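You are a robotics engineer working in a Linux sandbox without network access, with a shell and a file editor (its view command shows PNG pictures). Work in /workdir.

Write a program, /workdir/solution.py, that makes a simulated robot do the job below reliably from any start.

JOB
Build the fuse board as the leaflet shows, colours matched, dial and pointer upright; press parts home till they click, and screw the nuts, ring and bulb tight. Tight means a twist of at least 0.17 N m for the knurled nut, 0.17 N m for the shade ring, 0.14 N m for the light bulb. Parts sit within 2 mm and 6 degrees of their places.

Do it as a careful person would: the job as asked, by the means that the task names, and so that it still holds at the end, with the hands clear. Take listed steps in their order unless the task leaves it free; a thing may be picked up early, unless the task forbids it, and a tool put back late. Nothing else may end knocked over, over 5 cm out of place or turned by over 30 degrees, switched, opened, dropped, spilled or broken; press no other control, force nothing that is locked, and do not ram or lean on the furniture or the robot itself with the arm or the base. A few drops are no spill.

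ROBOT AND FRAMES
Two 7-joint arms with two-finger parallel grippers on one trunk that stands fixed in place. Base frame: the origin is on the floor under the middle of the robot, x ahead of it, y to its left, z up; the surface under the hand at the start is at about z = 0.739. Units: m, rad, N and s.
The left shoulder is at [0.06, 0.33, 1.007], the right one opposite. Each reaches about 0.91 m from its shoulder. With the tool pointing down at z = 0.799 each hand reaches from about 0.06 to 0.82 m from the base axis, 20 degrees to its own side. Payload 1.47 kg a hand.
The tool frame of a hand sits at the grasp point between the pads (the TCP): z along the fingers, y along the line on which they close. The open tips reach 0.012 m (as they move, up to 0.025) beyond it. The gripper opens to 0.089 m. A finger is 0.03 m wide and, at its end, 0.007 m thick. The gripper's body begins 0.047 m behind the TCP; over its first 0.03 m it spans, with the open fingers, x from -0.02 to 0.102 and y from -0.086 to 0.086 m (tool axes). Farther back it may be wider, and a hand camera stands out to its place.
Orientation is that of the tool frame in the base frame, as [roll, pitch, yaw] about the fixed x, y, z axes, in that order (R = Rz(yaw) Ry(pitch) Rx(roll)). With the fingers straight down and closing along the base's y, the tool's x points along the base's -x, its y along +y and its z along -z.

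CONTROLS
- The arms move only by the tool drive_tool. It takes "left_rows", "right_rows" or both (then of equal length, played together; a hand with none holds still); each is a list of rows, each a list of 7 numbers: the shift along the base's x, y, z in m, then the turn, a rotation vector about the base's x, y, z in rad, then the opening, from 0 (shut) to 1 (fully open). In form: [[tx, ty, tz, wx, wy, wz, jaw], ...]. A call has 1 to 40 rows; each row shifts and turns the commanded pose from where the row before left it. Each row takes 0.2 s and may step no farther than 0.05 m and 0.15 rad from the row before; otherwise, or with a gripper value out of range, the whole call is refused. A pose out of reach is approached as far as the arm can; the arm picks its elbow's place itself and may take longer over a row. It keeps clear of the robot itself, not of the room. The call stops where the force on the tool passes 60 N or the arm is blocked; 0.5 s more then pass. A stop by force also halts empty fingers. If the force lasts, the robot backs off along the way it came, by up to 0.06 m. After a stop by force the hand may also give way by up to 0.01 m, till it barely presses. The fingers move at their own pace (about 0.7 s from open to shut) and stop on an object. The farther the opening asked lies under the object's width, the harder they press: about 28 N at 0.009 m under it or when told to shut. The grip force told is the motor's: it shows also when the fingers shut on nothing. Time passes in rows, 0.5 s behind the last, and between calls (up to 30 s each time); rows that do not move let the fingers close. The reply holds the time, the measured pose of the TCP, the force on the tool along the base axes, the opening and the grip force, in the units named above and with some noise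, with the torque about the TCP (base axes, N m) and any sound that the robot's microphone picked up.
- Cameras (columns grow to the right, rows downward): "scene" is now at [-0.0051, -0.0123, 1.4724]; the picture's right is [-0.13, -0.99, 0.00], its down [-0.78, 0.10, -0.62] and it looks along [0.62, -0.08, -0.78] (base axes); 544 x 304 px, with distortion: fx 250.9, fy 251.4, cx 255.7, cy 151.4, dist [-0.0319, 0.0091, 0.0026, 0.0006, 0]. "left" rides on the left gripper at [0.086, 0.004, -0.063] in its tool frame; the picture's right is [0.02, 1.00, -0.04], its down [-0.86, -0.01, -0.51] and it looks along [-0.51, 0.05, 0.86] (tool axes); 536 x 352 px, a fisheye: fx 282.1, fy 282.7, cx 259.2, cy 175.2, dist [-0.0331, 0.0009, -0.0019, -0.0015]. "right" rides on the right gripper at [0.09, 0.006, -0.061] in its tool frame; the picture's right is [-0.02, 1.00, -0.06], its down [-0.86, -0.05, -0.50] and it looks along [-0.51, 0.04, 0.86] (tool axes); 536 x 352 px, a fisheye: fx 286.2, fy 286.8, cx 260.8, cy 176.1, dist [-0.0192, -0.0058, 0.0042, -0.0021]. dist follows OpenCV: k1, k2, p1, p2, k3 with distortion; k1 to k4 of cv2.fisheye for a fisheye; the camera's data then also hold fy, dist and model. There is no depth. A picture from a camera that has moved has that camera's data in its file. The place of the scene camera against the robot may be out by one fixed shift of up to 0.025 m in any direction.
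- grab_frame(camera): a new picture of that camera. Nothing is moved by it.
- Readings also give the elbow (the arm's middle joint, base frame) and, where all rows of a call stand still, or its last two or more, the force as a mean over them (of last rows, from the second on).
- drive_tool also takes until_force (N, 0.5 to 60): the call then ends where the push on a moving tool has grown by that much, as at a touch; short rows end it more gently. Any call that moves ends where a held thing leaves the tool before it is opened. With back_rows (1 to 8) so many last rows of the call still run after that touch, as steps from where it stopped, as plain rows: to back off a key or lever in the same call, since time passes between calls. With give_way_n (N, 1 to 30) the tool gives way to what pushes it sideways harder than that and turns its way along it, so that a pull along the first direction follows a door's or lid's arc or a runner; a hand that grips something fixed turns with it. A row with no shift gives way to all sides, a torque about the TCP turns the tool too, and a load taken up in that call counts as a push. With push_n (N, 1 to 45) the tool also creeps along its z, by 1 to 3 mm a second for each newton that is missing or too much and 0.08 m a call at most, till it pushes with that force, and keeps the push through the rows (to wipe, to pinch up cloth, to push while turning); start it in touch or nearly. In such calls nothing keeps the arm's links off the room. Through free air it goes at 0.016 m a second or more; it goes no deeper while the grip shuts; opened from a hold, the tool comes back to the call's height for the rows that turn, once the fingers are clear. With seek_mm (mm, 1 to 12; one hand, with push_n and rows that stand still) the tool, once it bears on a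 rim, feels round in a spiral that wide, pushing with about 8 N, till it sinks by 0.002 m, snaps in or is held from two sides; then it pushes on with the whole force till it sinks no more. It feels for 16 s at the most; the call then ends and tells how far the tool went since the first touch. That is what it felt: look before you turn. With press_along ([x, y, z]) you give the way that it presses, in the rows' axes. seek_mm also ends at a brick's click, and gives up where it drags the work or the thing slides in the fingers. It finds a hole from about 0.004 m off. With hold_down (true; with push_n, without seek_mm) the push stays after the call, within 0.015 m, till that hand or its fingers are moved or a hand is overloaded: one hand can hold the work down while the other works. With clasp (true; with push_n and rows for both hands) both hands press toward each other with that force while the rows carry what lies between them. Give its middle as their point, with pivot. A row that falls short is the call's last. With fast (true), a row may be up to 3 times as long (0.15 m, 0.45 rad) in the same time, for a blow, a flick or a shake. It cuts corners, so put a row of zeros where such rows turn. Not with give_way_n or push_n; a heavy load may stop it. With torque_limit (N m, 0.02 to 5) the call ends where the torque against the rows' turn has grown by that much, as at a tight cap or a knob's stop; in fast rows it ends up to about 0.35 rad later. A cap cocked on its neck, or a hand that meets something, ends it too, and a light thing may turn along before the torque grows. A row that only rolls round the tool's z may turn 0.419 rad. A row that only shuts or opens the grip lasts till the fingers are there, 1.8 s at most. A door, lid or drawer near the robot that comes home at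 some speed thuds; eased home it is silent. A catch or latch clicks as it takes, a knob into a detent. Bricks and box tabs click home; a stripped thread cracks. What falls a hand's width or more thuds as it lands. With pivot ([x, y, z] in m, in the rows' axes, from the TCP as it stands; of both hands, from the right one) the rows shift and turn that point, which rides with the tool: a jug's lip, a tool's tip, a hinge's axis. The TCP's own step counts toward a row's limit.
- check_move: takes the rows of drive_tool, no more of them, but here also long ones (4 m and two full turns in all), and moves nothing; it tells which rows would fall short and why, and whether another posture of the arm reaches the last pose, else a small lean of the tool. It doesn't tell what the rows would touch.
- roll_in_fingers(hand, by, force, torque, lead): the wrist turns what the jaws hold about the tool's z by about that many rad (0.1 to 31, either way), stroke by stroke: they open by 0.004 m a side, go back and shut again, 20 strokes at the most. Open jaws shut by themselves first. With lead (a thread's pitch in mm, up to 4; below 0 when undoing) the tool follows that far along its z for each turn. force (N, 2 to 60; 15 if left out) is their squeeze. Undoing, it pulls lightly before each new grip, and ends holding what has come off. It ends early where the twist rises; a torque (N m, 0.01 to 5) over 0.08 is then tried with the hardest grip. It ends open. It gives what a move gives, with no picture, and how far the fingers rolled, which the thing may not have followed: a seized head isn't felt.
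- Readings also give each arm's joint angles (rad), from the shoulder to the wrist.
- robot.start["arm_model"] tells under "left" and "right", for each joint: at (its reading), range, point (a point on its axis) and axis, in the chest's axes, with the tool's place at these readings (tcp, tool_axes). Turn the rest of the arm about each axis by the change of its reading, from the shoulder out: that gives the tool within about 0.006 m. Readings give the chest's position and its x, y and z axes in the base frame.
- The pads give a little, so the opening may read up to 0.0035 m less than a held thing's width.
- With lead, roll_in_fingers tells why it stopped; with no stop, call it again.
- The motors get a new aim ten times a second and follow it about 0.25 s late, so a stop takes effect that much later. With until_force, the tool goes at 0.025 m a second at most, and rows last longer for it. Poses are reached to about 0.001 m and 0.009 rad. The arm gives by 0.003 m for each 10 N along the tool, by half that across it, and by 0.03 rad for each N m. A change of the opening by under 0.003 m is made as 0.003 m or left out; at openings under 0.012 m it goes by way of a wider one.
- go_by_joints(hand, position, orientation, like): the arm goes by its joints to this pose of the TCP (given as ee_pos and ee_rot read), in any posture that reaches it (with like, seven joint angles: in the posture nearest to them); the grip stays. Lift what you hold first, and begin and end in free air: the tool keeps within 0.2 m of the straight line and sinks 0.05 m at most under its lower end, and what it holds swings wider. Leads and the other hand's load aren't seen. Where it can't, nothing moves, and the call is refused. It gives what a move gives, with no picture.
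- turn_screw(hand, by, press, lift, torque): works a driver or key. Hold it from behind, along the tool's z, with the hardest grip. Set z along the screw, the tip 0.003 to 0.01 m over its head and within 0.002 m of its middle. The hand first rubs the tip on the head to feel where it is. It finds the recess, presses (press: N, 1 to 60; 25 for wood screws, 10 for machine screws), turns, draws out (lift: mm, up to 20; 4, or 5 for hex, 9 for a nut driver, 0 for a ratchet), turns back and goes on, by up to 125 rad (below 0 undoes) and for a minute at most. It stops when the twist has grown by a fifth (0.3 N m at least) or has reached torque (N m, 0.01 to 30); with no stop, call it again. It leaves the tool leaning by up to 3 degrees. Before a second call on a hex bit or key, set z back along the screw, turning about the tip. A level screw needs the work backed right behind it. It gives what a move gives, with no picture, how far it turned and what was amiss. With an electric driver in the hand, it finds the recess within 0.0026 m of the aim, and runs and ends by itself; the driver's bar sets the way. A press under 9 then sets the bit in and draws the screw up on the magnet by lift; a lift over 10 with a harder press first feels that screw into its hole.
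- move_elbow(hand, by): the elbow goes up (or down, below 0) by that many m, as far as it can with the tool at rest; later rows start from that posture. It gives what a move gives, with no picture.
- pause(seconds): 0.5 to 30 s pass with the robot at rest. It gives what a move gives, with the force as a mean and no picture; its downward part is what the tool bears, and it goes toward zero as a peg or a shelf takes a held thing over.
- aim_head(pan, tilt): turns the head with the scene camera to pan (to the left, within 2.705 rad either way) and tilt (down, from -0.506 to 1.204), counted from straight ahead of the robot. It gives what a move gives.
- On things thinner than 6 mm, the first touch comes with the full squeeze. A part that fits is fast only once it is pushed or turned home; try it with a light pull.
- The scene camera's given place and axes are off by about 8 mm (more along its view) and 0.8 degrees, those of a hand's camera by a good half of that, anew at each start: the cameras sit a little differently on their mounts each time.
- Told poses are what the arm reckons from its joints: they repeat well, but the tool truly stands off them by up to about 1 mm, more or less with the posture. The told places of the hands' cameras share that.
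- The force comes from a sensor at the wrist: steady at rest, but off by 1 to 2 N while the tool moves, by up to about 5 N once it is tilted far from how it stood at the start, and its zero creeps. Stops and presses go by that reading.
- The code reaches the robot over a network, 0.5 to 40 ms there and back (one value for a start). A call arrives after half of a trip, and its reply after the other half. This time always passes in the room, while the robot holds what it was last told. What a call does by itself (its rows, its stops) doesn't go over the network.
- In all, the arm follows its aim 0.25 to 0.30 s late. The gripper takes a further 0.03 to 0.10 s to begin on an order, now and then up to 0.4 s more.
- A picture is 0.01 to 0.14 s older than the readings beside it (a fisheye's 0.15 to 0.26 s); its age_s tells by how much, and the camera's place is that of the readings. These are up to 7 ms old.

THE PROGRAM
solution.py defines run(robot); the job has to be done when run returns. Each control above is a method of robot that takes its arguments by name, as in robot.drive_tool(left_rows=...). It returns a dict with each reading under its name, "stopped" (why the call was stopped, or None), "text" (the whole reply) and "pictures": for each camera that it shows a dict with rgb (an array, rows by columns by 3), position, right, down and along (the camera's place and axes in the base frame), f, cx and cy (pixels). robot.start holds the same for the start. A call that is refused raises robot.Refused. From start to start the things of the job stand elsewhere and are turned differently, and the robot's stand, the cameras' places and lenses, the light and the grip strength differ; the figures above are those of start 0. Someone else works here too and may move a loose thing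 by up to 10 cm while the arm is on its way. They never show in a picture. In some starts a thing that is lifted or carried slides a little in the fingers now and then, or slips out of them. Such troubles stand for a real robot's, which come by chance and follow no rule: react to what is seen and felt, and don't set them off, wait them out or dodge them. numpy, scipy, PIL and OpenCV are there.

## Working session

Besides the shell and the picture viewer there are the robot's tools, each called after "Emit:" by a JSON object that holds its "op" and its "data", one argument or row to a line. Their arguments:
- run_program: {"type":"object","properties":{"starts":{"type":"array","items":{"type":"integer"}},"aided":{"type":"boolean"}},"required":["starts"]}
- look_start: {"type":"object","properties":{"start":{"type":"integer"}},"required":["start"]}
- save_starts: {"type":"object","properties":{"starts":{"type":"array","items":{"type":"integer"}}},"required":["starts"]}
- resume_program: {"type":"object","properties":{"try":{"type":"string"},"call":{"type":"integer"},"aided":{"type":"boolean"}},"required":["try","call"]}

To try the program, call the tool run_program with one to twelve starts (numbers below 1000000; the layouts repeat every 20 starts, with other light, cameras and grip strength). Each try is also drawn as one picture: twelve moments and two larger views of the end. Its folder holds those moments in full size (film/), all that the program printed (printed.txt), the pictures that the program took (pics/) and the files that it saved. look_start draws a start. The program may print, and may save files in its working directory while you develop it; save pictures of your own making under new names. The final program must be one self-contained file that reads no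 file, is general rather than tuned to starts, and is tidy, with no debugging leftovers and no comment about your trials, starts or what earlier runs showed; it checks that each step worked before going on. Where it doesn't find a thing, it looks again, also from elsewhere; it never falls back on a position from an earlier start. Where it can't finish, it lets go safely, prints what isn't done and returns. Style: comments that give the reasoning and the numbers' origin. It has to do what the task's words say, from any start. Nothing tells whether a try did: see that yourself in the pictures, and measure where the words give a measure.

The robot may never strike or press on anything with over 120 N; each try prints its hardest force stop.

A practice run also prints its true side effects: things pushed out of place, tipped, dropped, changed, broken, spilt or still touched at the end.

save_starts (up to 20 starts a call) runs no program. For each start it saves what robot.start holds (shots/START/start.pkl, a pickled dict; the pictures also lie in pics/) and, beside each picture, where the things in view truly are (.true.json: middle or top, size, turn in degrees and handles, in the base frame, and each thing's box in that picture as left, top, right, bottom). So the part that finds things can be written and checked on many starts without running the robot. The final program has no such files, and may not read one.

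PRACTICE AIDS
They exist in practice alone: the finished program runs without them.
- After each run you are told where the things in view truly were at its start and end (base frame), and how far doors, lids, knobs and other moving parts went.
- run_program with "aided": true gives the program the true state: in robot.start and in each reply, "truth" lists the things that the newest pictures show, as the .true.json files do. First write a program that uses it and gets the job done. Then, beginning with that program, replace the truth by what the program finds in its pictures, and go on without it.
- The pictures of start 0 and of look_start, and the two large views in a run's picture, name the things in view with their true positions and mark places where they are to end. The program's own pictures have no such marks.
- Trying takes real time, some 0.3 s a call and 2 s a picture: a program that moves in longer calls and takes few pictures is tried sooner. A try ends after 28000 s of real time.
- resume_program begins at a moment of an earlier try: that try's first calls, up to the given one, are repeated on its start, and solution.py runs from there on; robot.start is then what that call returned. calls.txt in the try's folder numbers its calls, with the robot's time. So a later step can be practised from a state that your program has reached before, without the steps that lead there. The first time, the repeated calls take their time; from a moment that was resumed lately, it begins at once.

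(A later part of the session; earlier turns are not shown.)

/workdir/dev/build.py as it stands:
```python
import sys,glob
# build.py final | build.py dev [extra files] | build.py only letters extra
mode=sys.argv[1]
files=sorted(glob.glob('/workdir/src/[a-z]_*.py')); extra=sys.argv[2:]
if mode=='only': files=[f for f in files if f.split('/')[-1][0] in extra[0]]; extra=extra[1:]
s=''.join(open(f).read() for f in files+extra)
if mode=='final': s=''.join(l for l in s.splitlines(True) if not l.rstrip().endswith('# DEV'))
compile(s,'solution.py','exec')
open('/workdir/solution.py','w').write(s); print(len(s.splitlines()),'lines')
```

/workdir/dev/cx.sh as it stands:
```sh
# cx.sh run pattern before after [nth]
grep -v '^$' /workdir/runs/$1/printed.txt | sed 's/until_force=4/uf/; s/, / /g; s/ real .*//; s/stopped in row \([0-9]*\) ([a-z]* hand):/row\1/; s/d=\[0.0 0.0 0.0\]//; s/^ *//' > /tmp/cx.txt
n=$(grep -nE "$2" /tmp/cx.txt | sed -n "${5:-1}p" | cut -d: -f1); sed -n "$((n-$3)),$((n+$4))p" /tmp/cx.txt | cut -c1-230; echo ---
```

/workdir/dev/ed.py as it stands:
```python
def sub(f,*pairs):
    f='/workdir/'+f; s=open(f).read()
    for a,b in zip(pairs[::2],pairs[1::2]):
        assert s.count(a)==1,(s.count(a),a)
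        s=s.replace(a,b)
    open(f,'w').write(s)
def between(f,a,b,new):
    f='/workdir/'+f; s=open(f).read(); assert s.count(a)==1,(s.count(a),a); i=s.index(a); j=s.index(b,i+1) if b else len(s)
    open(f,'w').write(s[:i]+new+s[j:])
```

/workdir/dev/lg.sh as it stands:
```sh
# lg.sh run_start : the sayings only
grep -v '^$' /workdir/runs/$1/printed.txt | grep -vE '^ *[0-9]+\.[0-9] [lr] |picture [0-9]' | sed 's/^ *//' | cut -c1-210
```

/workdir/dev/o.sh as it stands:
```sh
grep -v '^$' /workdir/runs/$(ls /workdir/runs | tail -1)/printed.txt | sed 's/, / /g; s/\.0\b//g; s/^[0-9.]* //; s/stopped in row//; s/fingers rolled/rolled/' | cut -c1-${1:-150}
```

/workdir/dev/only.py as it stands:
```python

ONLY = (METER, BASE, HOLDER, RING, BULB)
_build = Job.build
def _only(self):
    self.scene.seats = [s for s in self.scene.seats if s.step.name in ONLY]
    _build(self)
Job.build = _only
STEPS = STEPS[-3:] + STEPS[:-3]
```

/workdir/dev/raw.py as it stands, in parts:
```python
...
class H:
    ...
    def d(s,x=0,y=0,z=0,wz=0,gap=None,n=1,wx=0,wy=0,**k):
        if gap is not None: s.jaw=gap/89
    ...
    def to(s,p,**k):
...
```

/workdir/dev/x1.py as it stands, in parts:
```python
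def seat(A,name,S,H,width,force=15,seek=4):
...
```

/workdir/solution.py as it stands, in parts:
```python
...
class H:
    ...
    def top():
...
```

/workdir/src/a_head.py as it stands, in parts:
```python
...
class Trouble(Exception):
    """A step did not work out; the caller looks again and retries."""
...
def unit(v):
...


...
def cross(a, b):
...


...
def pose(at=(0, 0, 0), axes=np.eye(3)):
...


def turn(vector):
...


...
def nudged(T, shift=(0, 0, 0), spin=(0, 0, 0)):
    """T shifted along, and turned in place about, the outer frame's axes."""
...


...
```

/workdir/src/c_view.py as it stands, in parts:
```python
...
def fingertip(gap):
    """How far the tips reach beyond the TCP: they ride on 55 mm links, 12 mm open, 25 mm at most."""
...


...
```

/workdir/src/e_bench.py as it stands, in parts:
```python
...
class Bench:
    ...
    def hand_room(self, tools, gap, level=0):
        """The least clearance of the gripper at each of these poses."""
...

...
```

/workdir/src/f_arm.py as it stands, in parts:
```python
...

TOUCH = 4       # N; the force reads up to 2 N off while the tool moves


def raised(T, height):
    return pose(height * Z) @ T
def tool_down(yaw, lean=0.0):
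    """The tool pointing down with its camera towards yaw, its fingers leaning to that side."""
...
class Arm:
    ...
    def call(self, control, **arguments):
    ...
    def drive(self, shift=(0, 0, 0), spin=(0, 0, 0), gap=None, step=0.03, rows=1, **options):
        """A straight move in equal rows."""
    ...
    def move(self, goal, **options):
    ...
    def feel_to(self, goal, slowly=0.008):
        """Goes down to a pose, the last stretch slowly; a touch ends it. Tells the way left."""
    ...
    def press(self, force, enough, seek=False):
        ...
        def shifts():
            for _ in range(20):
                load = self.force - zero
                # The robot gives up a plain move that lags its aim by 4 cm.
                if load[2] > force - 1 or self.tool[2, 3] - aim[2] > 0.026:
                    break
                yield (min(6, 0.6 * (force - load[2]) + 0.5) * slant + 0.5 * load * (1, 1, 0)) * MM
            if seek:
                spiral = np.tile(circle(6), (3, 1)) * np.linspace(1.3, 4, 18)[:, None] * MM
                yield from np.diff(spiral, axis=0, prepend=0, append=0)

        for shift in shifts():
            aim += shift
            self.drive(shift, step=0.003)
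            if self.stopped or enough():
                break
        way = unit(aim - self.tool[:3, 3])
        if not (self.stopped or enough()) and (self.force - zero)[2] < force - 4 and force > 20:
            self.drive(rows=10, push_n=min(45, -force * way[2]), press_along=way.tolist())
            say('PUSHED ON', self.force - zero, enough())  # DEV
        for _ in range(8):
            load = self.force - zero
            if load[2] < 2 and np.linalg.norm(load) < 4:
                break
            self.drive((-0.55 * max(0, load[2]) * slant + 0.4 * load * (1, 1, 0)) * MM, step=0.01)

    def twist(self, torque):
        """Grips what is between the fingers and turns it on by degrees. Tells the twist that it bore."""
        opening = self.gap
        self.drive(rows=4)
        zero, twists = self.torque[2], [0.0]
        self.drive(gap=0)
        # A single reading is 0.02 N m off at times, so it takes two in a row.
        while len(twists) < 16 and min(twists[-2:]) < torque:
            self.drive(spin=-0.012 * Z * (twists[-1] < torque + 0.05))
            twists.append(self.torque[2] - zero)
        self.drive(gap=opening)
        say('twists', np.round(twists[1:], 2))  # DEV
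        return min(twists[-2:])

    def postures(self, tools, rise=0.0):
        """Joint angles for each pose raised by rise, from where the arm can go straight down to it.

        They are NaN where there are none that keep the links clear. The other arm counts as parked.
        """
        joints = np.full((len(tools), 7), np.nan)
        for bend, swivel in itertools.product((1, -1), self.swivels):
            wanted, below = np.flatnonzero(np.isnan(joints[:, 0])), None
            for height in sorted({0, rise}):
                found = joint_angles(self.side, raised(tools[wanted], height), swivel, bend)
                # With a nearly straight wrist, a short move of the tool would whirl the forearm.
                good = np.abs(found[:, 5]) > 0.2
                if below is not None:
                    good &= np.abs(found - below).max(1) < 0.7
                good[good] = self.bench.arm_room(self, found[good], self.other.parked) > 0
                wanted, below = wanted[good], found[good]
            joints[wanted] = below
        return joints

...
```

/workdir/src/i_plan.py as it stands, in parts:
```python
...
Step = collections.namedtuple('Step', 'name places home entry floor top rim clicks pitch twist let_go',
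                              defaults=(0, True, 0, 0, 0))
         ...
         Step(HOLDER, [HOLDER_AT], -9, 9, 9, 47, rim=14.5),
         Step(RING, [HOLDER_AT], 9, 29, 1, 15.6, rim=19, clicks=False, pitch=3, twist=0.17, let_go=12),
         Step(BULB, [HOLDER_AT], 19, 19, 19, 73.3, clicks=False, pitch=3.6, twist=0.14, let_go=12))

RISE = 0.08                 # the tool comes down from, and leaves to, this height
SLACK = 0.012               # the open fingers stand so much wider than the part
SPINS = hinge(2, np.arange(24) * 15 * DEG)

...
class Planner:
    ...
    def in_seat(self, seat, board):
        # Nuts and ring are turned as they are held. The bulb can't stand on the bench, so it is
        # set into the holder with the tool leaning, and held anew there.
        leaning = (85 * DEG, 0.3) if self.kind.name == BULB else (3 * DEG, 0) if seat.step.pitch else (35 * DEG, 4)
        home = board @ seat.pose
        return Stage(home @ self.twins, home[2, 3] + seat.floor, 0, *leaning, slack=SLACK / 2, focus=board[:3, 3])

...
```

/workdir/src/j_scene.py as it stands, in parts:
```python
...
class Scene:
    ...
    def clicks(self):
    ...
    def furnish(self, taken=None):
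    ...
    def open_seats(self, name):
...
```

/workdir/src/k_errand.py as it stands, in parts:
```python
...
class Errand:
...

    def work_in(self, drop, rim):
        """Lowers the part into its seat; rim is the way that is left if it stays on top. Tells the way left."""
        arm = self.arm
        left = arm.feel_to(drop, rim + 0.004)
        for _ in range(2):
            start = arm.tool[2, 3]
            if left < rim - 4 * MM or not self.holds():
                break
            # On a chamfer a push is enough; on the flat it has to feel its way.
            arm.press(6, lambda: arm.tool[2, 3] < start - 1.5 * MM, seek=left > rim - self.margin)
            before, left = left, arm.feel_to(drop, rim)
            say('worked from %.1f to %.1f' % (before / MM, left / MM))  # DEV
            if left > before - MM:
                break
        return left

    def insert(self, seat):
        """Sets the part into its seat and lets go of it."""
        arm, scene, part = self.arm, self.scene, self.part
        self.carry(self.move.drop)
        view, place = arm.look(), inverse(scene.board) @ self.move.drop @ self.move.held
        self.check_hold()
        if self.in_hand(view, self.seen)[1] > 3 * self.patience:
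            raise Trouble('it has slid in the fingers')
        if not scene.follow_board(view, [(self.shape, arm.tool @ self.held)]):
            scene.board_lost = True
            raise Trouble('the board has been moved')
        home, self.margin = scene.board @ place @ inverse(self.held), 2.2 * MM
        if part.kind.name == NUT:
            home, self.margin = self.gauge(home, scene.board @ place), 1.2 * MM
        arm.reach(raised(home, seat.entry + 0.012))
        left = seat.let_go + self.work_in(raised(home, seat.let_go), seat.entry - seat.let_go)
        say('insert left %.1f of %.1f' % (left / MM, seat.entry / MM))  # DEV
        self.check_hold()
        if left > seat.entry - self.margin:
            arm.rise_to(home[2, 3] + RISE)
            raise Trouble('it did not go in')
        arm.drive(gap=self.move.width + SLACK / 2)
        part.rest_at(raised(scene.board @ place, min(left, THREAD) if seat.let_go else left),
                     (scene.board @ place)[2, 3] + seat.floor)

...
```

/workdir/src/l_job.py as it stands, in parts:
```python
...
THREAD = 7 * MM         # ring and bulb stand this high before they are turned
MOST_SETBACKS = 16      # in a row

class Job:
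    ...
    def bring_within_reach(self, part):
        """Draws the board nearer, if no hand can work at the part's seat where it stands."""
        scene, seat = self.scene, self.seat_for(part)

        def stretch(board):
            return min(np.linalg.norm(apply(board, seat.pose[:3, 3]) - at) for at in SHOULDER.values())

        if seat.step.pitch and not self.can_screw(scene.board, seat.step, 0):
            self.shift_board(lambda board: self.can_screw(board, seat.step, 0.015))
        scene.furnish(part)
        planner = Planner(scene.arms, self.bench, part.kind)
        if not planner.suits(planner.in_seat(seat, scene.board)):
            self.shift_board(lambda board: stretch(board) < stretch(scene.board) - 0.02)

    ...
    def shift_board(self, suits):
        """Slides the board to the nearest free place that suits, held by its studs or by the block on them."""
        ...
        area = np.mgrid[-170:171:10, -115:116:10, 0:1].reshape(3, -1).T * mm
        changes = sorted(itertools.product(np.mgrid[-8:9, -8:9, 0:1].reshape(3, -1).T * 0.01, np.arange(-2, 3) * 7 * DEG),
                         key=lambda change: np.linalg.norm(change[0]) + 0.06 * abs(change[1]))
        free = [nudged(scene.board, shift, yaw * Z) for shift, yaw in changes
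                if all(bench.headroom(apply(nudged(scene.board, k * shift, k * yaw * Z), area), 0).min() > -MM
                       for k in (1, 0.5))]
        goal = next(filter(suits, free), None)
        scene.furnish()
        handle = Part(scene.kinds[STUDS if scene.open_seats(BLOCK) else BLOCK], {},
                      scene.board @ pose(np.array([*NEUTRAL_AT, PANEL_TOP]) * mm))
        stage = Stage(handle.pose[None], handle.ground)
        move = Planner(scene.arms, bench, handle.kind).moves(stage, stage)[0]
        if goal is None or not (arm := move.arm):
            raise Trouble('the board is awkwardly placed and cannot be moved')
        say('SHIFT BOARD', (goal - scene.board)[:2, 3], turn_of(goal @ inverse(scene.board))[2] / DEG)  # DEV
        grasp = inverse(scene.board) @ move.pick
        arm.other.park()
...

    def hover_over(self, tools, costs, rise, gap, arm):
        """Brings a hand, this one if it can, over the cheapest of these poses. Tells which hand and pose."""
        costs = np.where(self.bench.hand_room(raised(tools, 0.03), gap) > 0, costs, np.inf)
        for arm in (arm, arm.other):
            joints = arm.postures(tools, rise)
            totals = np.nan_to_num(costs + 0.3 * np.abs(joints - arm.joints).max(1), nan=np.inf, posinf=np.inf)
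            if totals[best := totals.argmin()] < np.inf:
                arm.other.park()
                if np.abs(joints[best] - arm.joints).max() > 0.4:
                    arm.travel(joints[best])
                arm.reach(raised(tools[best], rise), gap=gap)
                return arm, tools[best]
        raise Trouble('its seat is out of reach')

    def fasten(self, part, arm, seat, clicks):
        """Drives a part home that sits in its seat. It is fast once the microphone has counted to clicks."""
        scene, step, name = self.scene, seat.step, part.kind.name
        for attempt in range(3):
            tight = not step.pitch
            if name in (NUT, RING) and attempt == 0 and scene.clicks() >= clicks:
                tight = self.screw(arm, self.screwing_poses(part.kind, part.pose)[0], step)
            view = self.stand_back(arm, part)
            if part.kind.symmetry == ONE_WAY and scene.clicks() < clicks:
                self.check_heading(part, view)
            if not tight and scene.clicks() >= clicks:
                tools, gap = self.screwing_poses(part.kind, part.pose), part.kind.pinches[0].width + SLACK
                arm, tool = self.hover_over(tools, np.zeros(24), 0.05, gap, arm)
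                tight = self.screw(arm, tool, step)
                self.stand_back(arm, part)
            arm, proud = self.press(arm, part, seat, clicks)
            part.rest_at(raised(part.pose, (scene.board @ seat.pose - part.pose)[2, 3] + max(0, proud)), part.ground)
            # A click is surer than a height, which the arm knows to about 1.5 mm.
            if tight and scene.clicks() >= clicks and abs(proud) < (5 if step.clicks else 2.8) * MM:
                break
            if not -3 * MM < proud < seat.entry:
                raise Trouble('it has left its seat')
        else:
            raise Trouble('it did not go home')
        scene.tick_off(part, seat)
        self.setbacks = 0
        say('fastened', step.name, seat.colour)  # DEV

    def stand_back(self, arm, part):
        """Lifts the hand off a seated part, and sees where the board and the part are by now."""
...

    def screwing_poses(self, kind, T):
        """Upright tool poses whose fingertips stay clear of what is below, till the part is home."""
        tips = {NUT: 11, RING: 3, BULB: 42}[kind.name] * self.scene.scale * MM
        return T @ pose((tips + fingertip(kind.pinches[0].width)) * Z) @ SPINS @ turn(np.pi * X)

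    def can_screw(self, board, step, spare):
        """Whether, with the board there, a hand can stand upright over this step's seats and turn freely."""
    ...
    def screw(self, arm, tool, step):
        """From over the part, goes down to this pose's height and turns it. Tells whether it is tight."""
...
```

```bash
cd /workdir && cat dev/presses.py | head -20; python3 dev/presses.py 017 018 | cut -c1-200 | head -40; sh dev/cx.sh 018_start2 "PUSHED" 9 3 1;  sh dev/cx.sh 018_start2 "PUSHED" 3 1 5
```

```text
import sys,glob,re,collections
R=collections.defaultdict(list)
for d in sorted(sum([glob.glob('/workdir/runs/%s_start*'%r) for r in sys.argv[1:]],[])):
    L=[l.strip() for l in open(d+'/printed.txt') if l.strip()]; F=[];G=[];S=[]
    for l in L:
        if l.startswith('seated'): F=[];G=[];S=[]
        m=re.search(r'F \[(.*?)\] g([\d.]+)',l)
        if m:
            f=[float(x) for x in m.group(1).split(',')]
            if 'until_force' in l or G: F.append(f[2]); G.append(float(m.group(2))); S.append((f[0]**2+f[1]**2)**.5)
        m=re.match(r'PRESS (.*) lean (\d+) touch (\S+) end (\S+) (\S+)',l)
        if m: R[m.group(1)].append('%s:%s%s>%s %.0fN%s%s%s'%(d.split('start')[1],'L%s '%m.group(2) if m.group(2)!='0' else '',m.group(3),m.group(4),max(F),' g+%.0f'%(max(G)-G[0]) if max(G)-G[0]>1 else '',' s%.0f'%max(S) if max(S)>7 else '',' !'+m.group(5) if m.group(5)!='0' else ''))
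for k,v in R.items(): print(k,'|','; '.join(v))
cable bush | 0:1.5>0.5 21N; 0:1.5>0.2 14N; 13:0.8>-0.2 25N; 13:0.8>-0.2 38N; 2:0.9>-0.3 7N; 2:1.0>-0.3 7N; 5:1.2>-0.0 8N; 5:1.0>0.1 16N; 6:1.1>0.1 19N; 6:1.3>0.1 26N; 9:1.2>0.1 36N; 9:1.2>-0.2 29N
pilot lamp | 0:L8 1.7>0.6 15N; 0:L8 1.7>0.6 10N; 0:1.7>0.5 16N; 13:0.9>-0.1 12N; 13:1.4>0.3 14N; 13:1.3>0.2 12N; 5:1.3>0.5 25N; 5:1.3>0.2 31N; 5:1.3>0.3 33N; 6:1.5>0.5 24N; 6:L8 1.7>0.4 29N; 9:1.3>0.0
selector knob | 0:2.4>1.3 13N; 13:2.1>0.9 39N; 5:2.2>0.7 28N; 9:L8 2.4>1.3 23N
voltmeter | 0:L16 2.7>1.4 5N; 13:1.7>0.6 7N; 5:1.6>0.7 20N g+2; 9:2.1>1.1 28N g+2; 11:1.6>0.4 25N; 19:L16 1.8>0.5 16N; 5:2.1>0.9 17N
fuse base | 0:2.0>0.7 14N; 0:1.8>0.6 13N; 0:L16 1.9>0.9 10N; 13:1.8>0.6 23N g+1; 13:1.0>0.1 16N; 13:1.6>0.6 19N; 5:1.6>-0.5 17N g+3; 5:1.7>0.5 17N; 5:0.4>0.6 20N g+15 !-1; 5:0.2>0.4 17N !-1; 5:0.4>0.4
fuse carrier | 0:10.4>0.7 8N; 0:6.0>0.8 7N; 0:10.8>0.8 14N; 13:10.7>0.8 17N; 13:6.9>0.5 12N; 13:10.7>0.9 17N; 9:11.0>1.4 21N; 9:10.9>1.1 22N; 9:10.9>1.0 20N
neutral block | 0:0.6>0.6 0N; 13:-0.2>-0.2 1N; 9:0.1>0.1 -0N
brass link | 0:0.8>0.8 0N; 13:0.5>0.5 2N; 9:0.8>0.8 0N
knurled nut | 0:1.3>1.3 0N; 0:1.3>1.3 1N; 13:0.5>0.5 2N; 13:0.6>0.6 1N; 9:1.2>1.2 0N; 9:1.3>1.3 -0N
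lamp holder | 0:2.5>2.5 -0N; 13:2.8>1.6 21N g+1; 9:3.1>2.0 25N g+14; 11:L8 1.3>-4.7 28N; 13:1.6>0.4 18N; 19:L16 1.5>0.1 19N; 2:L8 1.2>1.2 28N !-1; 2:L8 1.3>1.3 28N !-1; 2:L8 1.2>1.3 28N !-1; 2:L8 1.0>
shade ring | 0:2.5>2.5 1N; 13:2.2>2.2 1N; 9:2.3>2.3 -0N; 11:1.6>1.6 0N; 13:2.1>2.1 1N; 19:1.8>1.8 1N; 2:1.8>1.8 1N; 5:2.1>2.1 0N; 9:27.0>27.0 1N; 9:7.0>7.0 0N; 9:1.9>1.9 0N
light bulb | 0:-1.1>-1.1 0N; 13:4.3>3.2 48N !-1; 13:3.0>3.4 48N !-1; 13:3.1>3.1 48N !-1; 13:8.7>8.7 2N; 13:8.8>8.8 2N; 13:8.8>8.8 2N; 9:5.8>5.8 0N; 9:-1.5>-1.5 1N; 11:L8 -1.8>-1.8 2N; 13:-0.4>-1.5 48N
103.6 r drive d=[-0.3 1.1 -0.0] [724.3 -32.3 891.8] F [0.2 -0.1 -0.1] g0.0 
106.0 r drive uf d=[-0.4 -0.6 -43.5] [723.8 -33.0 849.0] F [0.1 0.2 0.2] g0.0 
107.7 r drive uf d=[0.1 0.1 -10.1] [724.2 -33.1 844.1] F [0.3 0.2 0.6] g0.0 row6 FORCE
108.9 r drive d=[-2.5 -1.1 -6.0] [722.9 -33.3 844.1] F [0.8 0.4 6.2] g0.0 
110.1 r drive d=[-2.2 -1.0 -6.0] [722.1 -33.8 843.8] F [1.3 0.6 11.9] g0.0 
111.3 r drive d=[-2.0 -0.9 -6.0] [721.7 -33.2 842.9] F [1.7 1.3 16.6] g0.0 
112.5 r drive d=[-1.8 -0.6 -6.0] [721.5 -33.4 842.9] F [3.0 1.8 22.1] g0.0 
113.7 r drive d=[-1.1 -0.3 -6.0] [721.6 -33.4 842.8] F [2.8 0.7 28.0] g0.0 
116.8 r drive push_n=45 press_along=[-0.23286277292540247 -0.11968783263240558 -0.9651164446003365]  [722.6 -33.9 844.2] F [-0.3 -0.5 2.9] g0.0 row10 the arm was blocked
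PUSHED ON [-0.6 -0.7  2.3] False
117.6 r drive d=[0.3 -0.0 1.3] [722.6 -33.8 844.3] F [0.2 -0.2 2.1] g0.0 
118.8 r drive uf d=[1.3 0.9 -5.4] [722.8 -33.4 844.1] F [0.4 0.0 1.4] g0.0 row3 FORCE
PRESS lamp holder lean 8 touch 1.2 end 1.2 -1
---
251.0 r drive d=[-1.7 -0.7 -6.0] [720.7 -35.4 843.8] F [3.5 1.0 22.8] g0.0 
252.2 r drive d=[-0.9 -0.7 -6.0] [721.1 -35.2 843.5] F [3.1 1.1 27.7] g0.0 
255.3 r drive push_n=45 press_along=[-0.224512227490562 -0.12937753323165369 -0.965844559717771]  [723.0 -35.5 843.3] F [-2.5 -1.1 3.6] g0.0 row10 the arm was blocked heard: snap
PUSHED ON [-2.8 -1.4  2.9] True
256.1 r drive d=[-0.5 -0.3 1.6] [722.9 -35.8 843.6] F [0.2 0.6 0.9] g0.0 
---
```

```bash
cd /workdir && cat dev/raw.py > solution.py; cat >> solution.py <<'E'
def run(robot):
    h=H(robot,'right',0); p0=h.p+[0,0,3]; u=np.array([-.913,-.408,0])
    for i in range(14):
        s=4*(.45*u-[0,0,1])*(3 if i<2 else 1)+.5*h.F*[1,1,0]; r=h.d(*s,n=4 if i<2 else 2)
        if r['stopped']: print(0,r['text'][-300:]); break
    for k in (dict(push_n=35,n=10),dict(push_n=45,n=5),dict(push_n=45,n=25),dict(push_n=45,n=10,hold_down=True)):
        h.d(z=5); h.loud=False; h.to(p0); h.d(z=-5,n=3,until_force=4); h.loud=True
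        for j in range(3):
            r=h.d(press_along=[-.27,-.12,-.95],**k)
            if r['stopped']: break
        else:
            h.d(*(h.F[2]*(.3*-u+[0,0,1])),n=4)
        print(0,[l for l in r['text'].split('\n') if l.startswith(('hardest','stopped'))])
    print('\n'*2500)
E
```

```text
(no output)
```

Emit:
{"op": "resume_program", "data": {
  "try": "018_start2",
  "call": 70
}}

```text
start 2: the program ran to its end; ended at 141 s after 27 calls; force stops 1, the hardest at 73 N; side effects: fb holder is still touched; picture: runs/028_start2/film.png
truly, at the start (base frame, m): fuse board middle [0.629, 0.057, 0.773], turned -71.0 degrees; neutral block middle [0.457, -0.052, 0.747], turned 114.0 degrees; brass link middle [0.543, -0.188, 0.744], turned 124.0 degrees; red-marked fuse base middle [0.784, 0.225, 0.752], turned 0.0 degrees; red-marked fuse carrier middle [0.87, -0.226, 0.751], turned -93.0 degrees; pilot lamp middle [0.463, 0.3, 0.752], turned -7.0 degrees; blue-marked fuse base middle [0.705, 0.406, 0.752], turned -136.0 degrees; blue-marked fuse carrier middle [0.858, 0.414, 0.751], turned -69.0 degrees; pilot lamp middle [0.675, 0.545, 0.752], turned -48.0 degrees; yellow-marked fuse base middle [0.604, 0.336, 0.752], turned 89.0 degrees; yellow-marked fuse carrier middle [0.66, -0.206, 0.751], turned 32.0 degrees; pilot lamp middle [0.573, 0.538, 0.752], turned -176.0 degrees; voltmeter middle [0.418, 0.128, 0.755], turned 117.0 degrees; selector knob middle [0.48, -0.428, 0.749], turned -119.0 degrees; cable bush middle [0.862, -0.299, 0.749], turned 149.0 degrees; cable bush middle [0.69, -0.139, 0.749], turned -80.0 degrees
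truly, at the end (base frame, m): fuse board middle [0.629, 0.057, 0.773], turned -71.0 degrees; neutral block middle [0.457, -0.052, 0.747], turned 114.0 degrees; brass link middle [0.543, -0.188, 0.744], turned 124.0 degrees; red-marked fuse base middle [0.784, 0.225, 0.752], turned 0.0 degrees; red-marked fuse carrier middle [0.87, -0.226, 0.751], turned -93.0 degrees; pilot lamp middle [0.463, 0.3, 0.752], turned -7.0 degrees; blue-marked fuse base middle [0.705, 0.406, 0.752], turned -136.0 degrees; blue-marked fuse carrier middle [0.858, 0.414, 0.751], turned -69.0 degrees; pilot lamp middle [0.675, 0.545, 0.752], turned -48.0 degrees; yellow-marked fuse base middle [0.604, 0.336, 0.752], turned 89.0 degrees; yellow-marked fuse carrier middle [0.66, -0.206, 0.751], turned 32.0 degrees; pilot lamp middle [0.573, 0.538, 0.752], turned -176.0 degrees; voltmeter middle [0.418, 0.128, 0.755], turned 117.0 degrees; selector knob middle [0.48, -0.428, 0.749], turned -119.0 degrees; cable bush middle [0.862, -0.299, 0.749], turned 149.0 degrees; cable bush middle [0.69, -0.139, 0.749], turned -80.0 degrees
```

```bash
cd /workdir && sh dev/o.sh 230
```

```text
start [724 -33.1 844.3] F [0.3 0.2 0.6] T [0 0.02 0] g0 row's line as far along as the tool got
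d[-4.78 -2.1 -12 0] [721.5 -33.5 843.6] F [1 0.9 11.6] T [0.03 0.1 -0.02] g0 
d[-4.43 -1.75 -12 0] [720.9 -33.4 843.4] F [3.5 1.6 21.6] T [0.13 0.13 -0.02] g0 
d[0.11 0.07 -4 0] [721.7 -33.3 843] F [2.5 1.1 25.4] T [0.14 0.2 -0.04] g0 
d[-0.39 -0.18 -4 0] [721.8 -33.3 843] F [0.9 -0.1 30] T [0.13 0.28 0] g0 
d[-1.19 -0.78 -4 0] [721.7 -33.5 842.9] F [1.2 0.3 34.3] T [0.18 0.28 0] g0 
d[-1.04 -0.58 -4 0] [722.6 -33.8 844.4] F [0.2 -0.4 2.9] T [-0.07 0.08 -0.01] g0 e commanded pose is now the measured one
ts allow a turn about the tool's z of: [5.585 -1.047]
chest position: [-0 -0.0002 1.007]
chest axes: [[1 0 0] [0 1 0] [0 0 1]]
head pan tilt: [-0.005 0.881]
stops so far: 1
 2 (right hand): the arm was blocked; the commanded pose is now the measured one
d[0 0 5 0] [722.5 -33.7 847.2] F [0.2 0.1 -0.2] T [-0.01 0.05 0] g0 
d[0 0 0 0]{'press_along': [-0.27 -0.12 -0.95] 'push_n': 35} [726.5 -36.4 839.5] F [-0.7 0.7 2.2] T [-0.04 0 -0.01] g0 e commanded pose is now the measured one
[' 10 (right hand): the arm was blocked; the commanded pose is now the measured one']
d[0 0 5 0] [726.3 -36.9 842.1] F [0 0.2 -0.1] T [-0.03 0.01 0] g0 
d[0 0 0 0]{'press_along': [-0.27 -0.12 -0.95] 'push_n': 45} [722.3 -31.8 843.5] F [-1.2 0.3 29.4] T [0.15 0.31 0] g0 
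d[0 0 0 0]{'press_along': [-0.27 -0.12 -0.95] 'push_n': 45} [723.2 -32.9 843.4] F [-1.7 -0.8 4] T [-0.07 0.12 0.01] g0 e commanded pose is now the measured one heard: snap
[' 5 (right hand): the arm was blocked; the commanded pose is now the measured one']
d[0 0 5 0] [723.9 -32.9 846.8] F [0.3 0 0.1] T [0.01 0.04 0.03] g0 
d[0 0 0 0]{'press_along': [-0.27 -0.12 -0.95] 'push_n': 45} [723.9 -36.9 837.8] F [-2.3 0.1 2.8] T [-0.09 0.01 -0.04] g0 e commanded pose is now the measured one
[' 8 (right hand): the force on the tool passed its limit at 73 N (the readings are from after the stop); the commanded pose is now the measured one']
d[0 0 5 0] [723.8 -36.8 841.3] F [0.3 0.3 -0.3] T [-0.04 0.04 -0.01] g0 
d[0 0 0 0]{'press_along': [-0.27 -0.12 -0.95] 'push_n': 45 'hold_down': True} [723 -37 835.6] F [-2.8 0 4] T [-0.07 0.02 -0.04] g0 e commanded pose is now the measured one
[' 10 (right hand): the arm was blocked; the commanded pose is now the measured one']
```

```bash
cd /workdir/dev && python3 - <<'E'
from ed import *
sub('src/f_arm.py',
'''                # The robot gives up a plain move that lags its aim by 4 cm.
                if load[2] > force - 1 or self.tool[2, 3] - aim[2] > 0.026:
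                    break
''','''                if load[2] > force - 1:
                    break
                # The robot gives up a move that lags its aim by 4 cm, so far out the rest is one shove.
                if np.linalg.norm(lag := aim - self.tool[:3, 3]) > 0.03:
                    yield lag * min(0.8, force / max(1, load[2]) - 1)
                    break
''',
'''            self.drive(shift, step=0.003)
            if self.stopped or enough():
                break
        way = unit(aim - self.tool[:3, 3])
        if not (self.stopped or enough()) and (self.force - zero)[2] < force - 4 and force > 20:
            self.drive(rows=10, push_n=min(45, -force * way[2]), press_along=way.tolist())
            say('PUSHED ON', self.force - zero, enough())  # DEV
''','''            self.drive(shift, rows=1 + (np.linalg.norm(shift) < 0.008))
            if self.stopped or enough():
                break
''')
between('src/f_arm.py','    def twist(self, torque):','    def postures(','''    def stroke(self, count, force):
        """Turns the round part between the open fingers clockwise, each pad stroking it in turn.

        It takes count strokes and a few more, till they drag. It ends centred on the part, as felt.
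        """
        self.drive(rows=4)
        zero, middle = self.force, self.tool
        across, sides = middle[:3, 1], {1: SLACK / 2, -1: -SLACK / 2}
        along = cross(Z, across)

        def go(side, aside):
            self.move(nudged(middle, side * STROKE / 2 * along + aside * across), step=0.004)

        go(-1, 0)
        for number in range(count + 6):
            side = (-1) ** number
            go(-side, sides[side] - side * 2 * MM)
            # The arm only follows in steps of a millimetre.
            for _ in range(8):
                if side * (zero - self.force) @ across > force:
                    break
                self.drive(side * 1.05 * MM * across)
            self.drive(side * STROKE * along, step=0.004)
            sides[side] = (self.tool - middle)[:3, 3] @ across
            say('stroke', number, 'at %.1f N %.1f drag %.1f' % (sides[side] / MM, side * (zero - self.force) @ across, side * (zero - self.force) @ along))  # DEV
            drag = side * (zero - self.force) @ along
            self.drive(-side * 4 * MM * across)
            if number >= count and drag > force + 1:
                break
        centre = nudged(middle, np.mean(list(sides.values())) * across)
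        for _ in range(8):
            self.move(centre)
            if abs((self.tool - centre)[:3, 3] @ across) < 0.2 * MM:
                break

    def twist(self, torque, width, axis):
        """Grips the part between the fingers gently and turns it on by degrees. Tells whether it bore the twist."""
        self.drive(gap=width + 4 * MM, rows=4)
        zero, twists = self.torque[2], [0.0]
        self.drive(gap=width + 0.3 * MM)
        self.drive(gap=0)
        # A single reading is 0.02 N m off at times, so it takes two in a row.
        while len(twists) < (60 if max(twists) > 0.06 else 12) and min(twists[-2:]) < torque:
            angle = 0.03 if twists[-1] < 0.6 * torque else 0.012 if twists[-1] < torque + 0.05 else 0
            self.drive(spin=-angle * Z, pivot=((axis - self.tool[:3, 3]) * (1, 1, 0)).tolist())
            twists.append(self.torque[2] - zero)
        self.drive(gap=width + SLACK)
        say('twists', np.round(twists[1:], 2))  # DEV
        return min(twists[-2:]) >= torque

''')
sub('src/f_arm.py','''while the tool moves
''','''while the tool moves
SLACK = 0.012   # the open fingers stand so much wider than the part
STROKE = 0.022  # what a 30 mm pad has to spare
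''')
sub('src/i_plan.py','''SLACK = 0.012               # the open fingers stand so much wider than the part
''','',
'''Step(RING, [HOLDER_AT], 9, 29, 1, 15.6,''','''Step(RING, [HOLDER_AT], 9, 29, 1, 17.3,''',
'19, 19, 19, 73.3,','19, 19, 19, 71.6,',
'''        # Nuts and ring are turned as they are held. The bulb can't stand on the bench, so it is
        # set into the holder with the tool leaning, and held anew there.
        leaning = (85 * DEG, 0.3) if self.kind.name == BULB else (3 * DEG, 0) if seat.step.pitch else (35 * DEG, 4)
''','''        # Nuts are turned as they are held. The bulb can't stand on the bench, so it is set into
        # the holder with the tool leaning.
        leaning = {BULB: (85 * DEG, 0.3), NUT: (3 * DEG, 0)}.get(self.kind.name, (35 * DEG, 4))
''')
sub('src/l_job.py','''        if seat.step.pitch and not self.can_screw(scene.board, seat.step, 0):
            self.shift_board(lambda board: self.can_screw(board, seat.step, 0.015))
''','',
'STUDS if scene.open_seats(BLOCK) else BLOCK]','BLOCK if any(seat.step.name == BLOCK for seat in scene.done) else STUDS]',
'''    def hover_over(self, tools, costs, rise, gap, arm):
        """Brings a hand, this one if it can, over the cheapest of these poses. Tells which hand and pose."""
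''','''    def hover_over(self, tools, costs, rise, gap, arm, crosswise=0):
        """Brings a hand, this one if it can, over the cheapest of these poses. Tells which hand and pose.

        crosswise weighs that the fingers close across the arm, the way in which it gives most.
        """
''',
'''            totals = np.nan_to_num(costs + 0.3 * np.abs(joints - arm.joints).max(1), nan=np.inf, posinf=np.inf)
''','''            totals = np.nan_to_num(costs + 0.3 * np.abs(joints - arm.joints).max(1), nan=np.inf, posinf=np.inf)
            totals += crosswise * np.abs(tools[:, :3, 1] @ unit(tools[0, :3, 3] - SHOULDER[arm.side]))
''',
'''            if name in (NUT, RING) and attempt == 0 and scene.clicks() >= clicks:
                tight = self.screw(arm, self.screwing_poses(part.kind, part.pose)[0], step)
''','''            if name == NUT and attempt == 0:
                tight = self.run_down(arm, part, seat)
''',
'''            if not tight and scene.clicks() >= clicks:
                tools, gap = self.screwing_poses(part.kind, part.pose), part.kind.pinches[0].width + SLACK
                arm, tool = self.hover_over(tools, np.zeros(24), 0.05, gap, arm)
                tight = self.screw(arm, tool, step)
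                self.stand_back(arm, part)
''','''            if not tight and scene.clicks() >= clicks:
                arm, tight = self.screw(arm, part, seat, attempt)
                self.stand_back(arm, part)
''',
'''        else:
            raise Trouble('it did not go home')
''','''        else:
            if name in (RING, BULB) and (proud < THREAD - 2 * MM or scene.clicks() < clicks):
                self.setbacks = MOST_SETBACKS       # it is on its thread, so taking it out would tear the holder off
            raise Trouble('it did not go home')
''')
between('src/l_job.py','    def screwing_poses(','def run(robot)','''    def screw(self, arm, part, seat, attempt):
        """Comes down round a seated part and screws it home. Tells the hand, and whether the part is tight.

        A rolling wrist wanders by a millimetre, which levers the holder out of its clips; they bear
        0.5 N m. So ring and bulb are run down by light strokes, and only gripped for the last twist.
        """
        scene, home, width = self.scene, self.scene.board @ seat.pose, part.kind.pinches[0].width
        leans, tools, costs = np.arange(-3, 4) * 8 * DEG * (part.kind.name != NUT), [], []
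        for spin, lean in itertools.product(SPINS, leans):
            # The pads meet the part 8 mm from their tips, which stay clear of what is below.
            height = max(seat.floor + 0.01 + 0.015 * abs(lean), seat.top - 0.022)
            tools.append(home @ spin @ pose(height * Z) @ tool_down(0, lean) @ pose((0.008 - fingertip(width)) * Z))
            costs.append(4 * abs(lean))
        scene.furnish(part)
        rooms = [self.bench.hand_room(np.array([nudged(T, side * STROKE * cross(Z, T[:3, 1])) for T in tools]),
                                      width + SLACK) for side in (-0.5, 0.5)]
        costs = costs - 500 * np.min(rooms, 0).clip(None, 0)
        arm, tool = self.hover_over(np.array(tools), costs, 0.05, width + SLACK, arm, 6)
        if arm.feel_to(tool) > 3 * MM:
            return arm, False
        if part.kind.name == NUT:
            return arm, self.run_down(arm, part, seat)
        strokes = (part.pose - home)[2, 3] / (seat.step.pitch * MM) * np.pi * width / STROKE
        arm.stroke(int(np.clip(strokes - 3, 1, 10)), 1.0 + 0.6 * attempt)
        return arm, arm.twist(TIGHTER * seat.step.twist, width, home[:3, 3])

    def run_down(self, arm, part, seat):
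        """Rolls the nut between the upright fingers down its stud. Tells whether it is tight."""
        width = part.kind.pinches[0].width
        height = part.pose[2, 3] + seat.floor + 2 * MM + fingertip(width)
        if arm.feel_to(raised(arm.tool, height - arm.tool[2, 3])) > 3 * MM:
            return False
        for _ in range(5):
            start = arm.tool[2, 3]
            arm.call('roll_in_fingers', hand=arm.side, by=31, torque=1.3 * seat.step.twist, lead=seat.step.pitch)
            say('SCREW went %.1f' % ((start - arm.tool[2, 3]) / MM), arm.stopped)  # DEV
            if arm.twist(TIGHTER * seat.step.twist, width, arm.tool[:3, 3]):
                return True
            if arm.tool[2, 3] > start - MM:
                break
        return False


''')
sub('src/l_job.py','''MOST_SETBACKS''' + ''' = 16''','''TIGHTER = 1.2           # than the job asks
MOST_SETBACKS = 16''')
E
cd ..; grep -n "@ call" -A1 runs/018_start13/printed.txt | head -20; sh dev/cx.sh 018_start9 "insert left 25" 14 30 | cut -c1-150
```

```text
66:    @ call 42
67-    ===== lamp holder
--
115:    @ call 78
116-    ===== shade ring
--
136:    @ call 93
137-    ===== shade ring
--
190:    @ call 132
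191-    ===== light bulb
--
212:    @ call 148
213-    ===== light bulb
--
387:    @ call 295
388-    ===== light bulb
--
416:    @ call 316
417-    ===== light bulb
130.2 r drive uf d=[0.4 -0.6 -8.0] [670.0 -89.9 855.0] F [0.2 -0.1 -0.4] g45.2 
131.7 r drive uf d=[-0.5 0.4 -21.8] [670.2 -90.1 851.9] F [0.2 -0.3 0.3] g45.2 row5 FORCE
132.7 r drive d=[-1.7 -0.7 -4.1] [670.1 -90.0 851.9] F [1.4 -0.3 4.5] g45.2 
133.4 r drive d=[-0.1 -0.3 -1.6] [669.9 -90.1 851.9] F [1.2 0.7 6.0] g45.2 
134.2 r drive d=[1.3 0.0 0.0] [670.2 -90.4 850.7] F [-0.3 0.3 5.7] g45.2 
135.0 r drive d=[-0.6 1.3 0.0] [670.2 -90.4 849.7] F [-0.4 -1.5 5.0] g45.2 
135.7 r drive d=[0.8 -0.1 2.6] [669.5 -89.6 849.7] F [1.6 -0.5 1.5] g45.2 
137.0 r drive uf d=[-0.0 0.1 -16.5] [669.4 -89.2 848.9] F [-0.2 0.2 0.7] g45.2 row4 FORCE
worked from 18.7 to 15.7
137.9 r drive d=[-1.7 -0.7 -4.1] [669.2 -89.3 849.0] F [3.6 2.4 2.9] g45.2 
138.7 r drive d=[0.7 0.6 -2.8] [669.4 -89.3 848.7] F [-0.8 -0.4 7.3] g45.2 
139.5 r drive d=[1.3 0.4 3.6] [669.4 -89.2 846.5] F [0.6 0.5 0.1] g45.2 
140.6 r drive uf d=[0.1 -0.3 -13.3] [669.4 -89.3 846.0] F [0.3 -0.1 -0.2] g45.2 row3 FORCE
worked from 15.7 to 12.8
insert left 25.5 of 30.7
141.8 r drive  [669.5 -89.2 846.5] F [0.2 0.0 -0.5] g45.2 
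142.7 r drive  [669.5 -89.2 846.5] F [0.5 -0.2 -0.4] g51.2 
143.9 r drive uf d=[0.0 0.0 -12.3] [669.8 -89.1 833.5] F [0.4 -0.1 -0.2] g51.2 
145.3 r drive uf d=[-0.3 -0.1 -7.3] [669.6 -89.0 826.9] F [0.5 0.0 -0.5] g51.2 
157.3 r roll_ by=31 torque=0.22100000000000003 lead=3 [669.2 -89.1 827.0] F [0.4 0.0 -0.1] g64.8 the twist at the wrist rose to the torque asked for f
SCREW shade ring went -0.1 the twist at the wrist rose to the torque asked for
158.3 r drive  [669.2 -89.1 827.0] F [0.4 -0.2 -0.4] g56.8 
159.7 r drive  [669.2 -89.1 827.0] F [0.4 0.0 -0.1] g56.8 
161.2 r drive  [669.2 -89.1 827.1] F [0.3 -0.1 -0.2] g44.0 
162.0 r drive  [669.2 -89.1 827.1] F [0.5 -0.2 -0.4] g44.0 
162.8 r drive  [669.2 -89.1 827.2] F [0.5 -0.2 -0.2] g44.0 
163.6 r drive  [669.2 -89.1 827.4] F [0.3 -0.1 -0.3] g44.0 
164.4 r drive  [669.3 -89.2 827.6] F [-1.0 -1.1 1.4] g44.0 
165.2 r drive  [669.2 -89.1 827.7] F [-0.5 -0.4 1.7] g44.0 
166.2 r drive  [669.3 -89.2 827.9] F [-0.5 -0.4 2.3] g44.0 
166.9 r drive  [669.2 -89.1 828.0] F [-0.3 -0.6 2.1] g44.0 
167.7 r drive  [669.3 -89.2 828.1] F [0.0 -0.2 2.5] g44.0 
168.7 r drive  [669.2 -89.3 827.1] F [0.4 0.1 -0.1] g56.8 
twists [0.08 0.1  0.18 0.17 0.23 0.17 0.23 0.24]
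169.9 r drive d=[0.0 0.0 49.1] [668.6 -89.9 875.7] F [0.3 0.1 -0.3] g56.8 
171.0 r drive  [668.9 -89.2 876.2] F [0.3 0.0 -0.2] g88.7 
171.8 r drive  [668.9 -89.2 876.2] F [0.4 0.0 -0.3] g88.7 
picture 19
board moved [-0.4 -0.1] 0.09 agree 0.71
seated 
172.9 r drive d=[0.5 -0.5 27.7] [669.0 -89.2 903.9] F [0.6 -0.3 -0.5] g38.1 
173.6 r drive d=[0.4 -0.5 0.0] [670.2 -89.5 903.9] F [0.2 -0.2 -0.3] g38.1 
174.4 r drive d=[-0.8 -0.2 0.0] [669.0 -90.7 904.0] F [0.6 -0.2 0.0] g38.1 
177.2 r drive uf d=[0.4 1.0 -59.7] [669.2 -89.6 860.3] F [0.2 -0.2 0.8] g38.1 row11 FORCE
PRESS shade ring lean 0 touch 27.0 end 27.0 0
---
```

```bash
cd /workdir/dev && python3 - <<'E'
from ed import *
sub('src/k_errand.py','''    def work_in(self, drop, rim):
        """Lowers the part into its seat; rim is the way that is left if it stays on top. Tells the way left."""
''','''    def work_in(self, drop, rim, enough):
        """Lowers the part into its seat; rim is the way that is left if it stays on top. Tells the way left."""
''','''        for _ in range(2):
            start = arm.tool[2, 3]
            if left < rim - 4 * MM or''','''        for _ in range(4):
            start = arm.tool[2, 3]
            if left < enough or''',
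'''self.work_in(raised(home, seat.let_go), seat.entry - seat.let_go)''','''self.work_in(raised(home, seat.let_go), seat.entry - seat.let_go,
                                          3 * MM if seat.let_go else seat.entry - 4 * MM)''')
E
cd ..; sed -i 's/^ONLY = .*/ONLY = (HOLDER, RING, BULB)/' dev/only.py; python3 dev/build.py dev dev/dev_log.py dev/only.py
```

```text
2453 lines
```

Emit:
{"op": "resume_program", "data": {
  "try": "018_start13",
  "call": 93
}}

```text
start 13: the program ran to its end; ended at 486 s after 301 calls; force stops 0; side effects: none; picture: runs/029_start13/film.png
truly, at the start (base frame, m): fuse board middle [0.443, 0.147, 0.768], turned -1.0 degrees; neutral block middle [0.554, -0.061, 0.744], turned 19.0 degrees; brass link middle [0.694, 0.08, 0.741], turned -87.0 degrees; blue-marked fuse base middle [0.714, 0.575, 0.749], turned 103.0 degrees; blue-marked fuse carrier middle [0.387, 0.38, 0.748], turned -154.0 degrees; pilot lamp middle [0.677, 0.459, 0.749], turned -8.0 degrees; red-marked fuse base middle [0.668, -0.1, 0.749], turned 6.0 degrees; red-marked fuse carrier middle [0.695, 0.165, 0.748], turned -92.0 degrees; pilot lamp middle [0.645, 0.22, 0.749], turned -11.0 degrees; yellow-marked fuse base middle [0.54, 0.364, 0.749], turned 12.0 degrees; yellow-marked fuse carrier middle [0.728, 0.283, 0.748], turned 77.0 degrees; pilot lamp middle [0.501, 0.535, 0.749], turned 122.0 degrees; voltmeter middle [0.672, -0.328, 0.751], turned 140.0 degrees; selector knob middle [0.589, 0.415, 0.746], turned 5.0 degrees; cable bush middle [0.435, -0.29, 0.745], turned 29.0 degrees; cable bush middle [0.433, -0.149, 0.745], turned -72.0 degrees
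truly, at the end (base frame, m): fuse board middle [0.443, 0.147, 0.768], turned -2.0 degrees; neutral block middle [0.554, -0.061, 0.744], turned 19.0 degrees; brass link middle [0.694, 0.08, 0.741], turned -87.0 degrees; blue-marked fuse base middle [0.714, 0.575, 0.749], turned 103.0 degrees; blue-marked fuse carrier middle [0.387, 0.38, 0.748], turned -154.0 degrees; pilot lamp middle [0.677, 0.459, 0.749], turned -8.0 degrees; red-marked fuse base middle [0.668, -0.1, 0.749], turned 6.0 degrees; red-marked fuse carrier middle [0.695, 0.165, 0.748], turned -92.0 degrees; pilot lamp middle [0.645, 0.22, 0.749], turned -11.0 degrees; yellow-marked fuse base middle [0.54, 0.364, 0.749], turned 12.0 degrees; yellow-marked fuse carrier middle [0.728, 0.283, 0.748], turned 77.0 degrees; pilot lamp middle [0.501, 0.535, 0.749], turned 122.0 degrees; voltmeter middle [0.672, -0.328, 0.751], turned 140.0 degrees; selector knob middle [0.589, 0.415, 0.746], turned 5.0 degrees; cable bush middle [0.435, -0.29, 0.745], turned 29.0 degrees; cable bush middle [0.433, -0.149, 0.745], turned -72.0 degrees
```

```bash
cd /workdir; sh dev/lg.sh $(ls runs | tail -1) | sed 's/^stroke /s/; s/ at / /; s/drag //' | tr '\n' ';' | cut -c1-5000
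```

```text
@ call 0;===== shade ring;plan 0.52 left lean 0>0 w40.5 o52.5 True [0.5598 0.2033 0.8096] None;confirm shade ring 0.75 [0.89 0.64 1.  ] rivals [('0.75', 0), ('0.38', 90)] moved [ 0.6 -0.6] ;plan 0.36 left lean 0>0 w40.5 o52.5 True [0.5598 0.2033 0.8096] None;in hand [0.68 0.53 0.22 0.11 0.1 ] px 0.4 ;in hand [0.7  0.55 0.2  0.34 0.21] px 0.5 ;board moved [ 0.1 -0. ] -0.04 agree 0.83;insert left 11.5 of 27.7;board moved [-0.2  0.1] 0.02 agree 0.88;seated ;s0 7.4 N 2.2 1.6;s1 -5.7 N 3.1 1.8;s2 7.9 N 2.8 1.6;s3 -6.0 N 1.9 1.6;s4 7.9 N 2.7 1.0;s5 -6.2 N 3.1 0.9;s6 7.6 N 3.0 0.9;s7 -5.8 N 2.1 1.0;s8 7.6 N 2.2 1.3;s9 -6.0 N 1.1 1.4;s10 7.7 N 3.1 1.9;s11 -5.9 N 1.9 1.8;s12 8.1 N 1.3 1.3;s13 -5.6 N 1.2 1.6;s14 8.3 N 1.4 1.3;s15 -5.5 N 0.7 0.6;twists [0.13 0.13 0.13 0.15 0.15 0.16 0.15 0.16 0.15 0.17 0.17 0.18 0.19 0.2  0.19 0.2  0.2  0.19 0.18 0.18 0.18 0.18 0.5  0.51];board moved [-0.  -0.1] -0.18 agree 0.83;seated ;PRESS shade ring lean 0 touch 0.2 end 0.2 0;fastened shade ring None;@ call 162;===== light bulb;plan 1.91 right lean 12>12 w42.8 o54.8 False [ 0.3425 -0.0573  0.7721] None;confirm light bulb 0.83 [0.99 0.72 0.98] rivals [('0.83', 78), ('0.40', 0)] moved [-1.8 -0.2] ;plan 1.88 right lean 12>12 w42.8 o54.8 False [ 0.3514 -0.0726  0.7721] None;set down 0.4;@ call 178;===== light bulb;plan 0.67 right lean -18>60 w42.8 o54.8 True [0.5464 0.2032 0.8481] None;confirm light bulb 0.45 [0.83 0.28 0.75] rivals [('0.87', 78), ('0.41', 0)] moved [-2. -2.] ;plan 0.67 right lean -18>60 w42.8 o54.8 True [0.5464 0.2032 0.8481] None;in hand [1.05 0.9  0.9  0.31 0.17] px 1.8 ;in hand [1.   0.84 0.32 0.68 0.31] px 1.0 ;board moved [-0.3  0.9] -0.27 agree 0.84;insert left 13.9 of 18.1;board moved [ 0.1 -0.4] 0.29 agree 0.86;seated ;s0 6.5 N 2.4 1.1;s1 -6.9 N 1.7 1.1;s2 6.3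 N 2.5 0.8;s3 -7.1 N 2.6 1.4;s4 6.5 N 2.6 0.4;s5 -7.0 N 3.0 1.0;s6 6.6 N 2.5 1.6;s7 -7.1 N 2.8 0.5;s8 6.2 N 2.6 1.3;s9 -6.9 N 3.0 2.7;twists [0.08 0.09 0.11 0.11 0.12 0.12 0.12 0.13 0.12 0.13 0.14 0.14 0.15 0.16 0.14 0.16 0.16 0.17 0.18];board moved [-0.8 -0.5] -0.07 agree 0.79;seated ;PRESS light bulb lean 16 touch -0.0 end -0.0 0;fastened light bulb None;The fuse board is built.;
```

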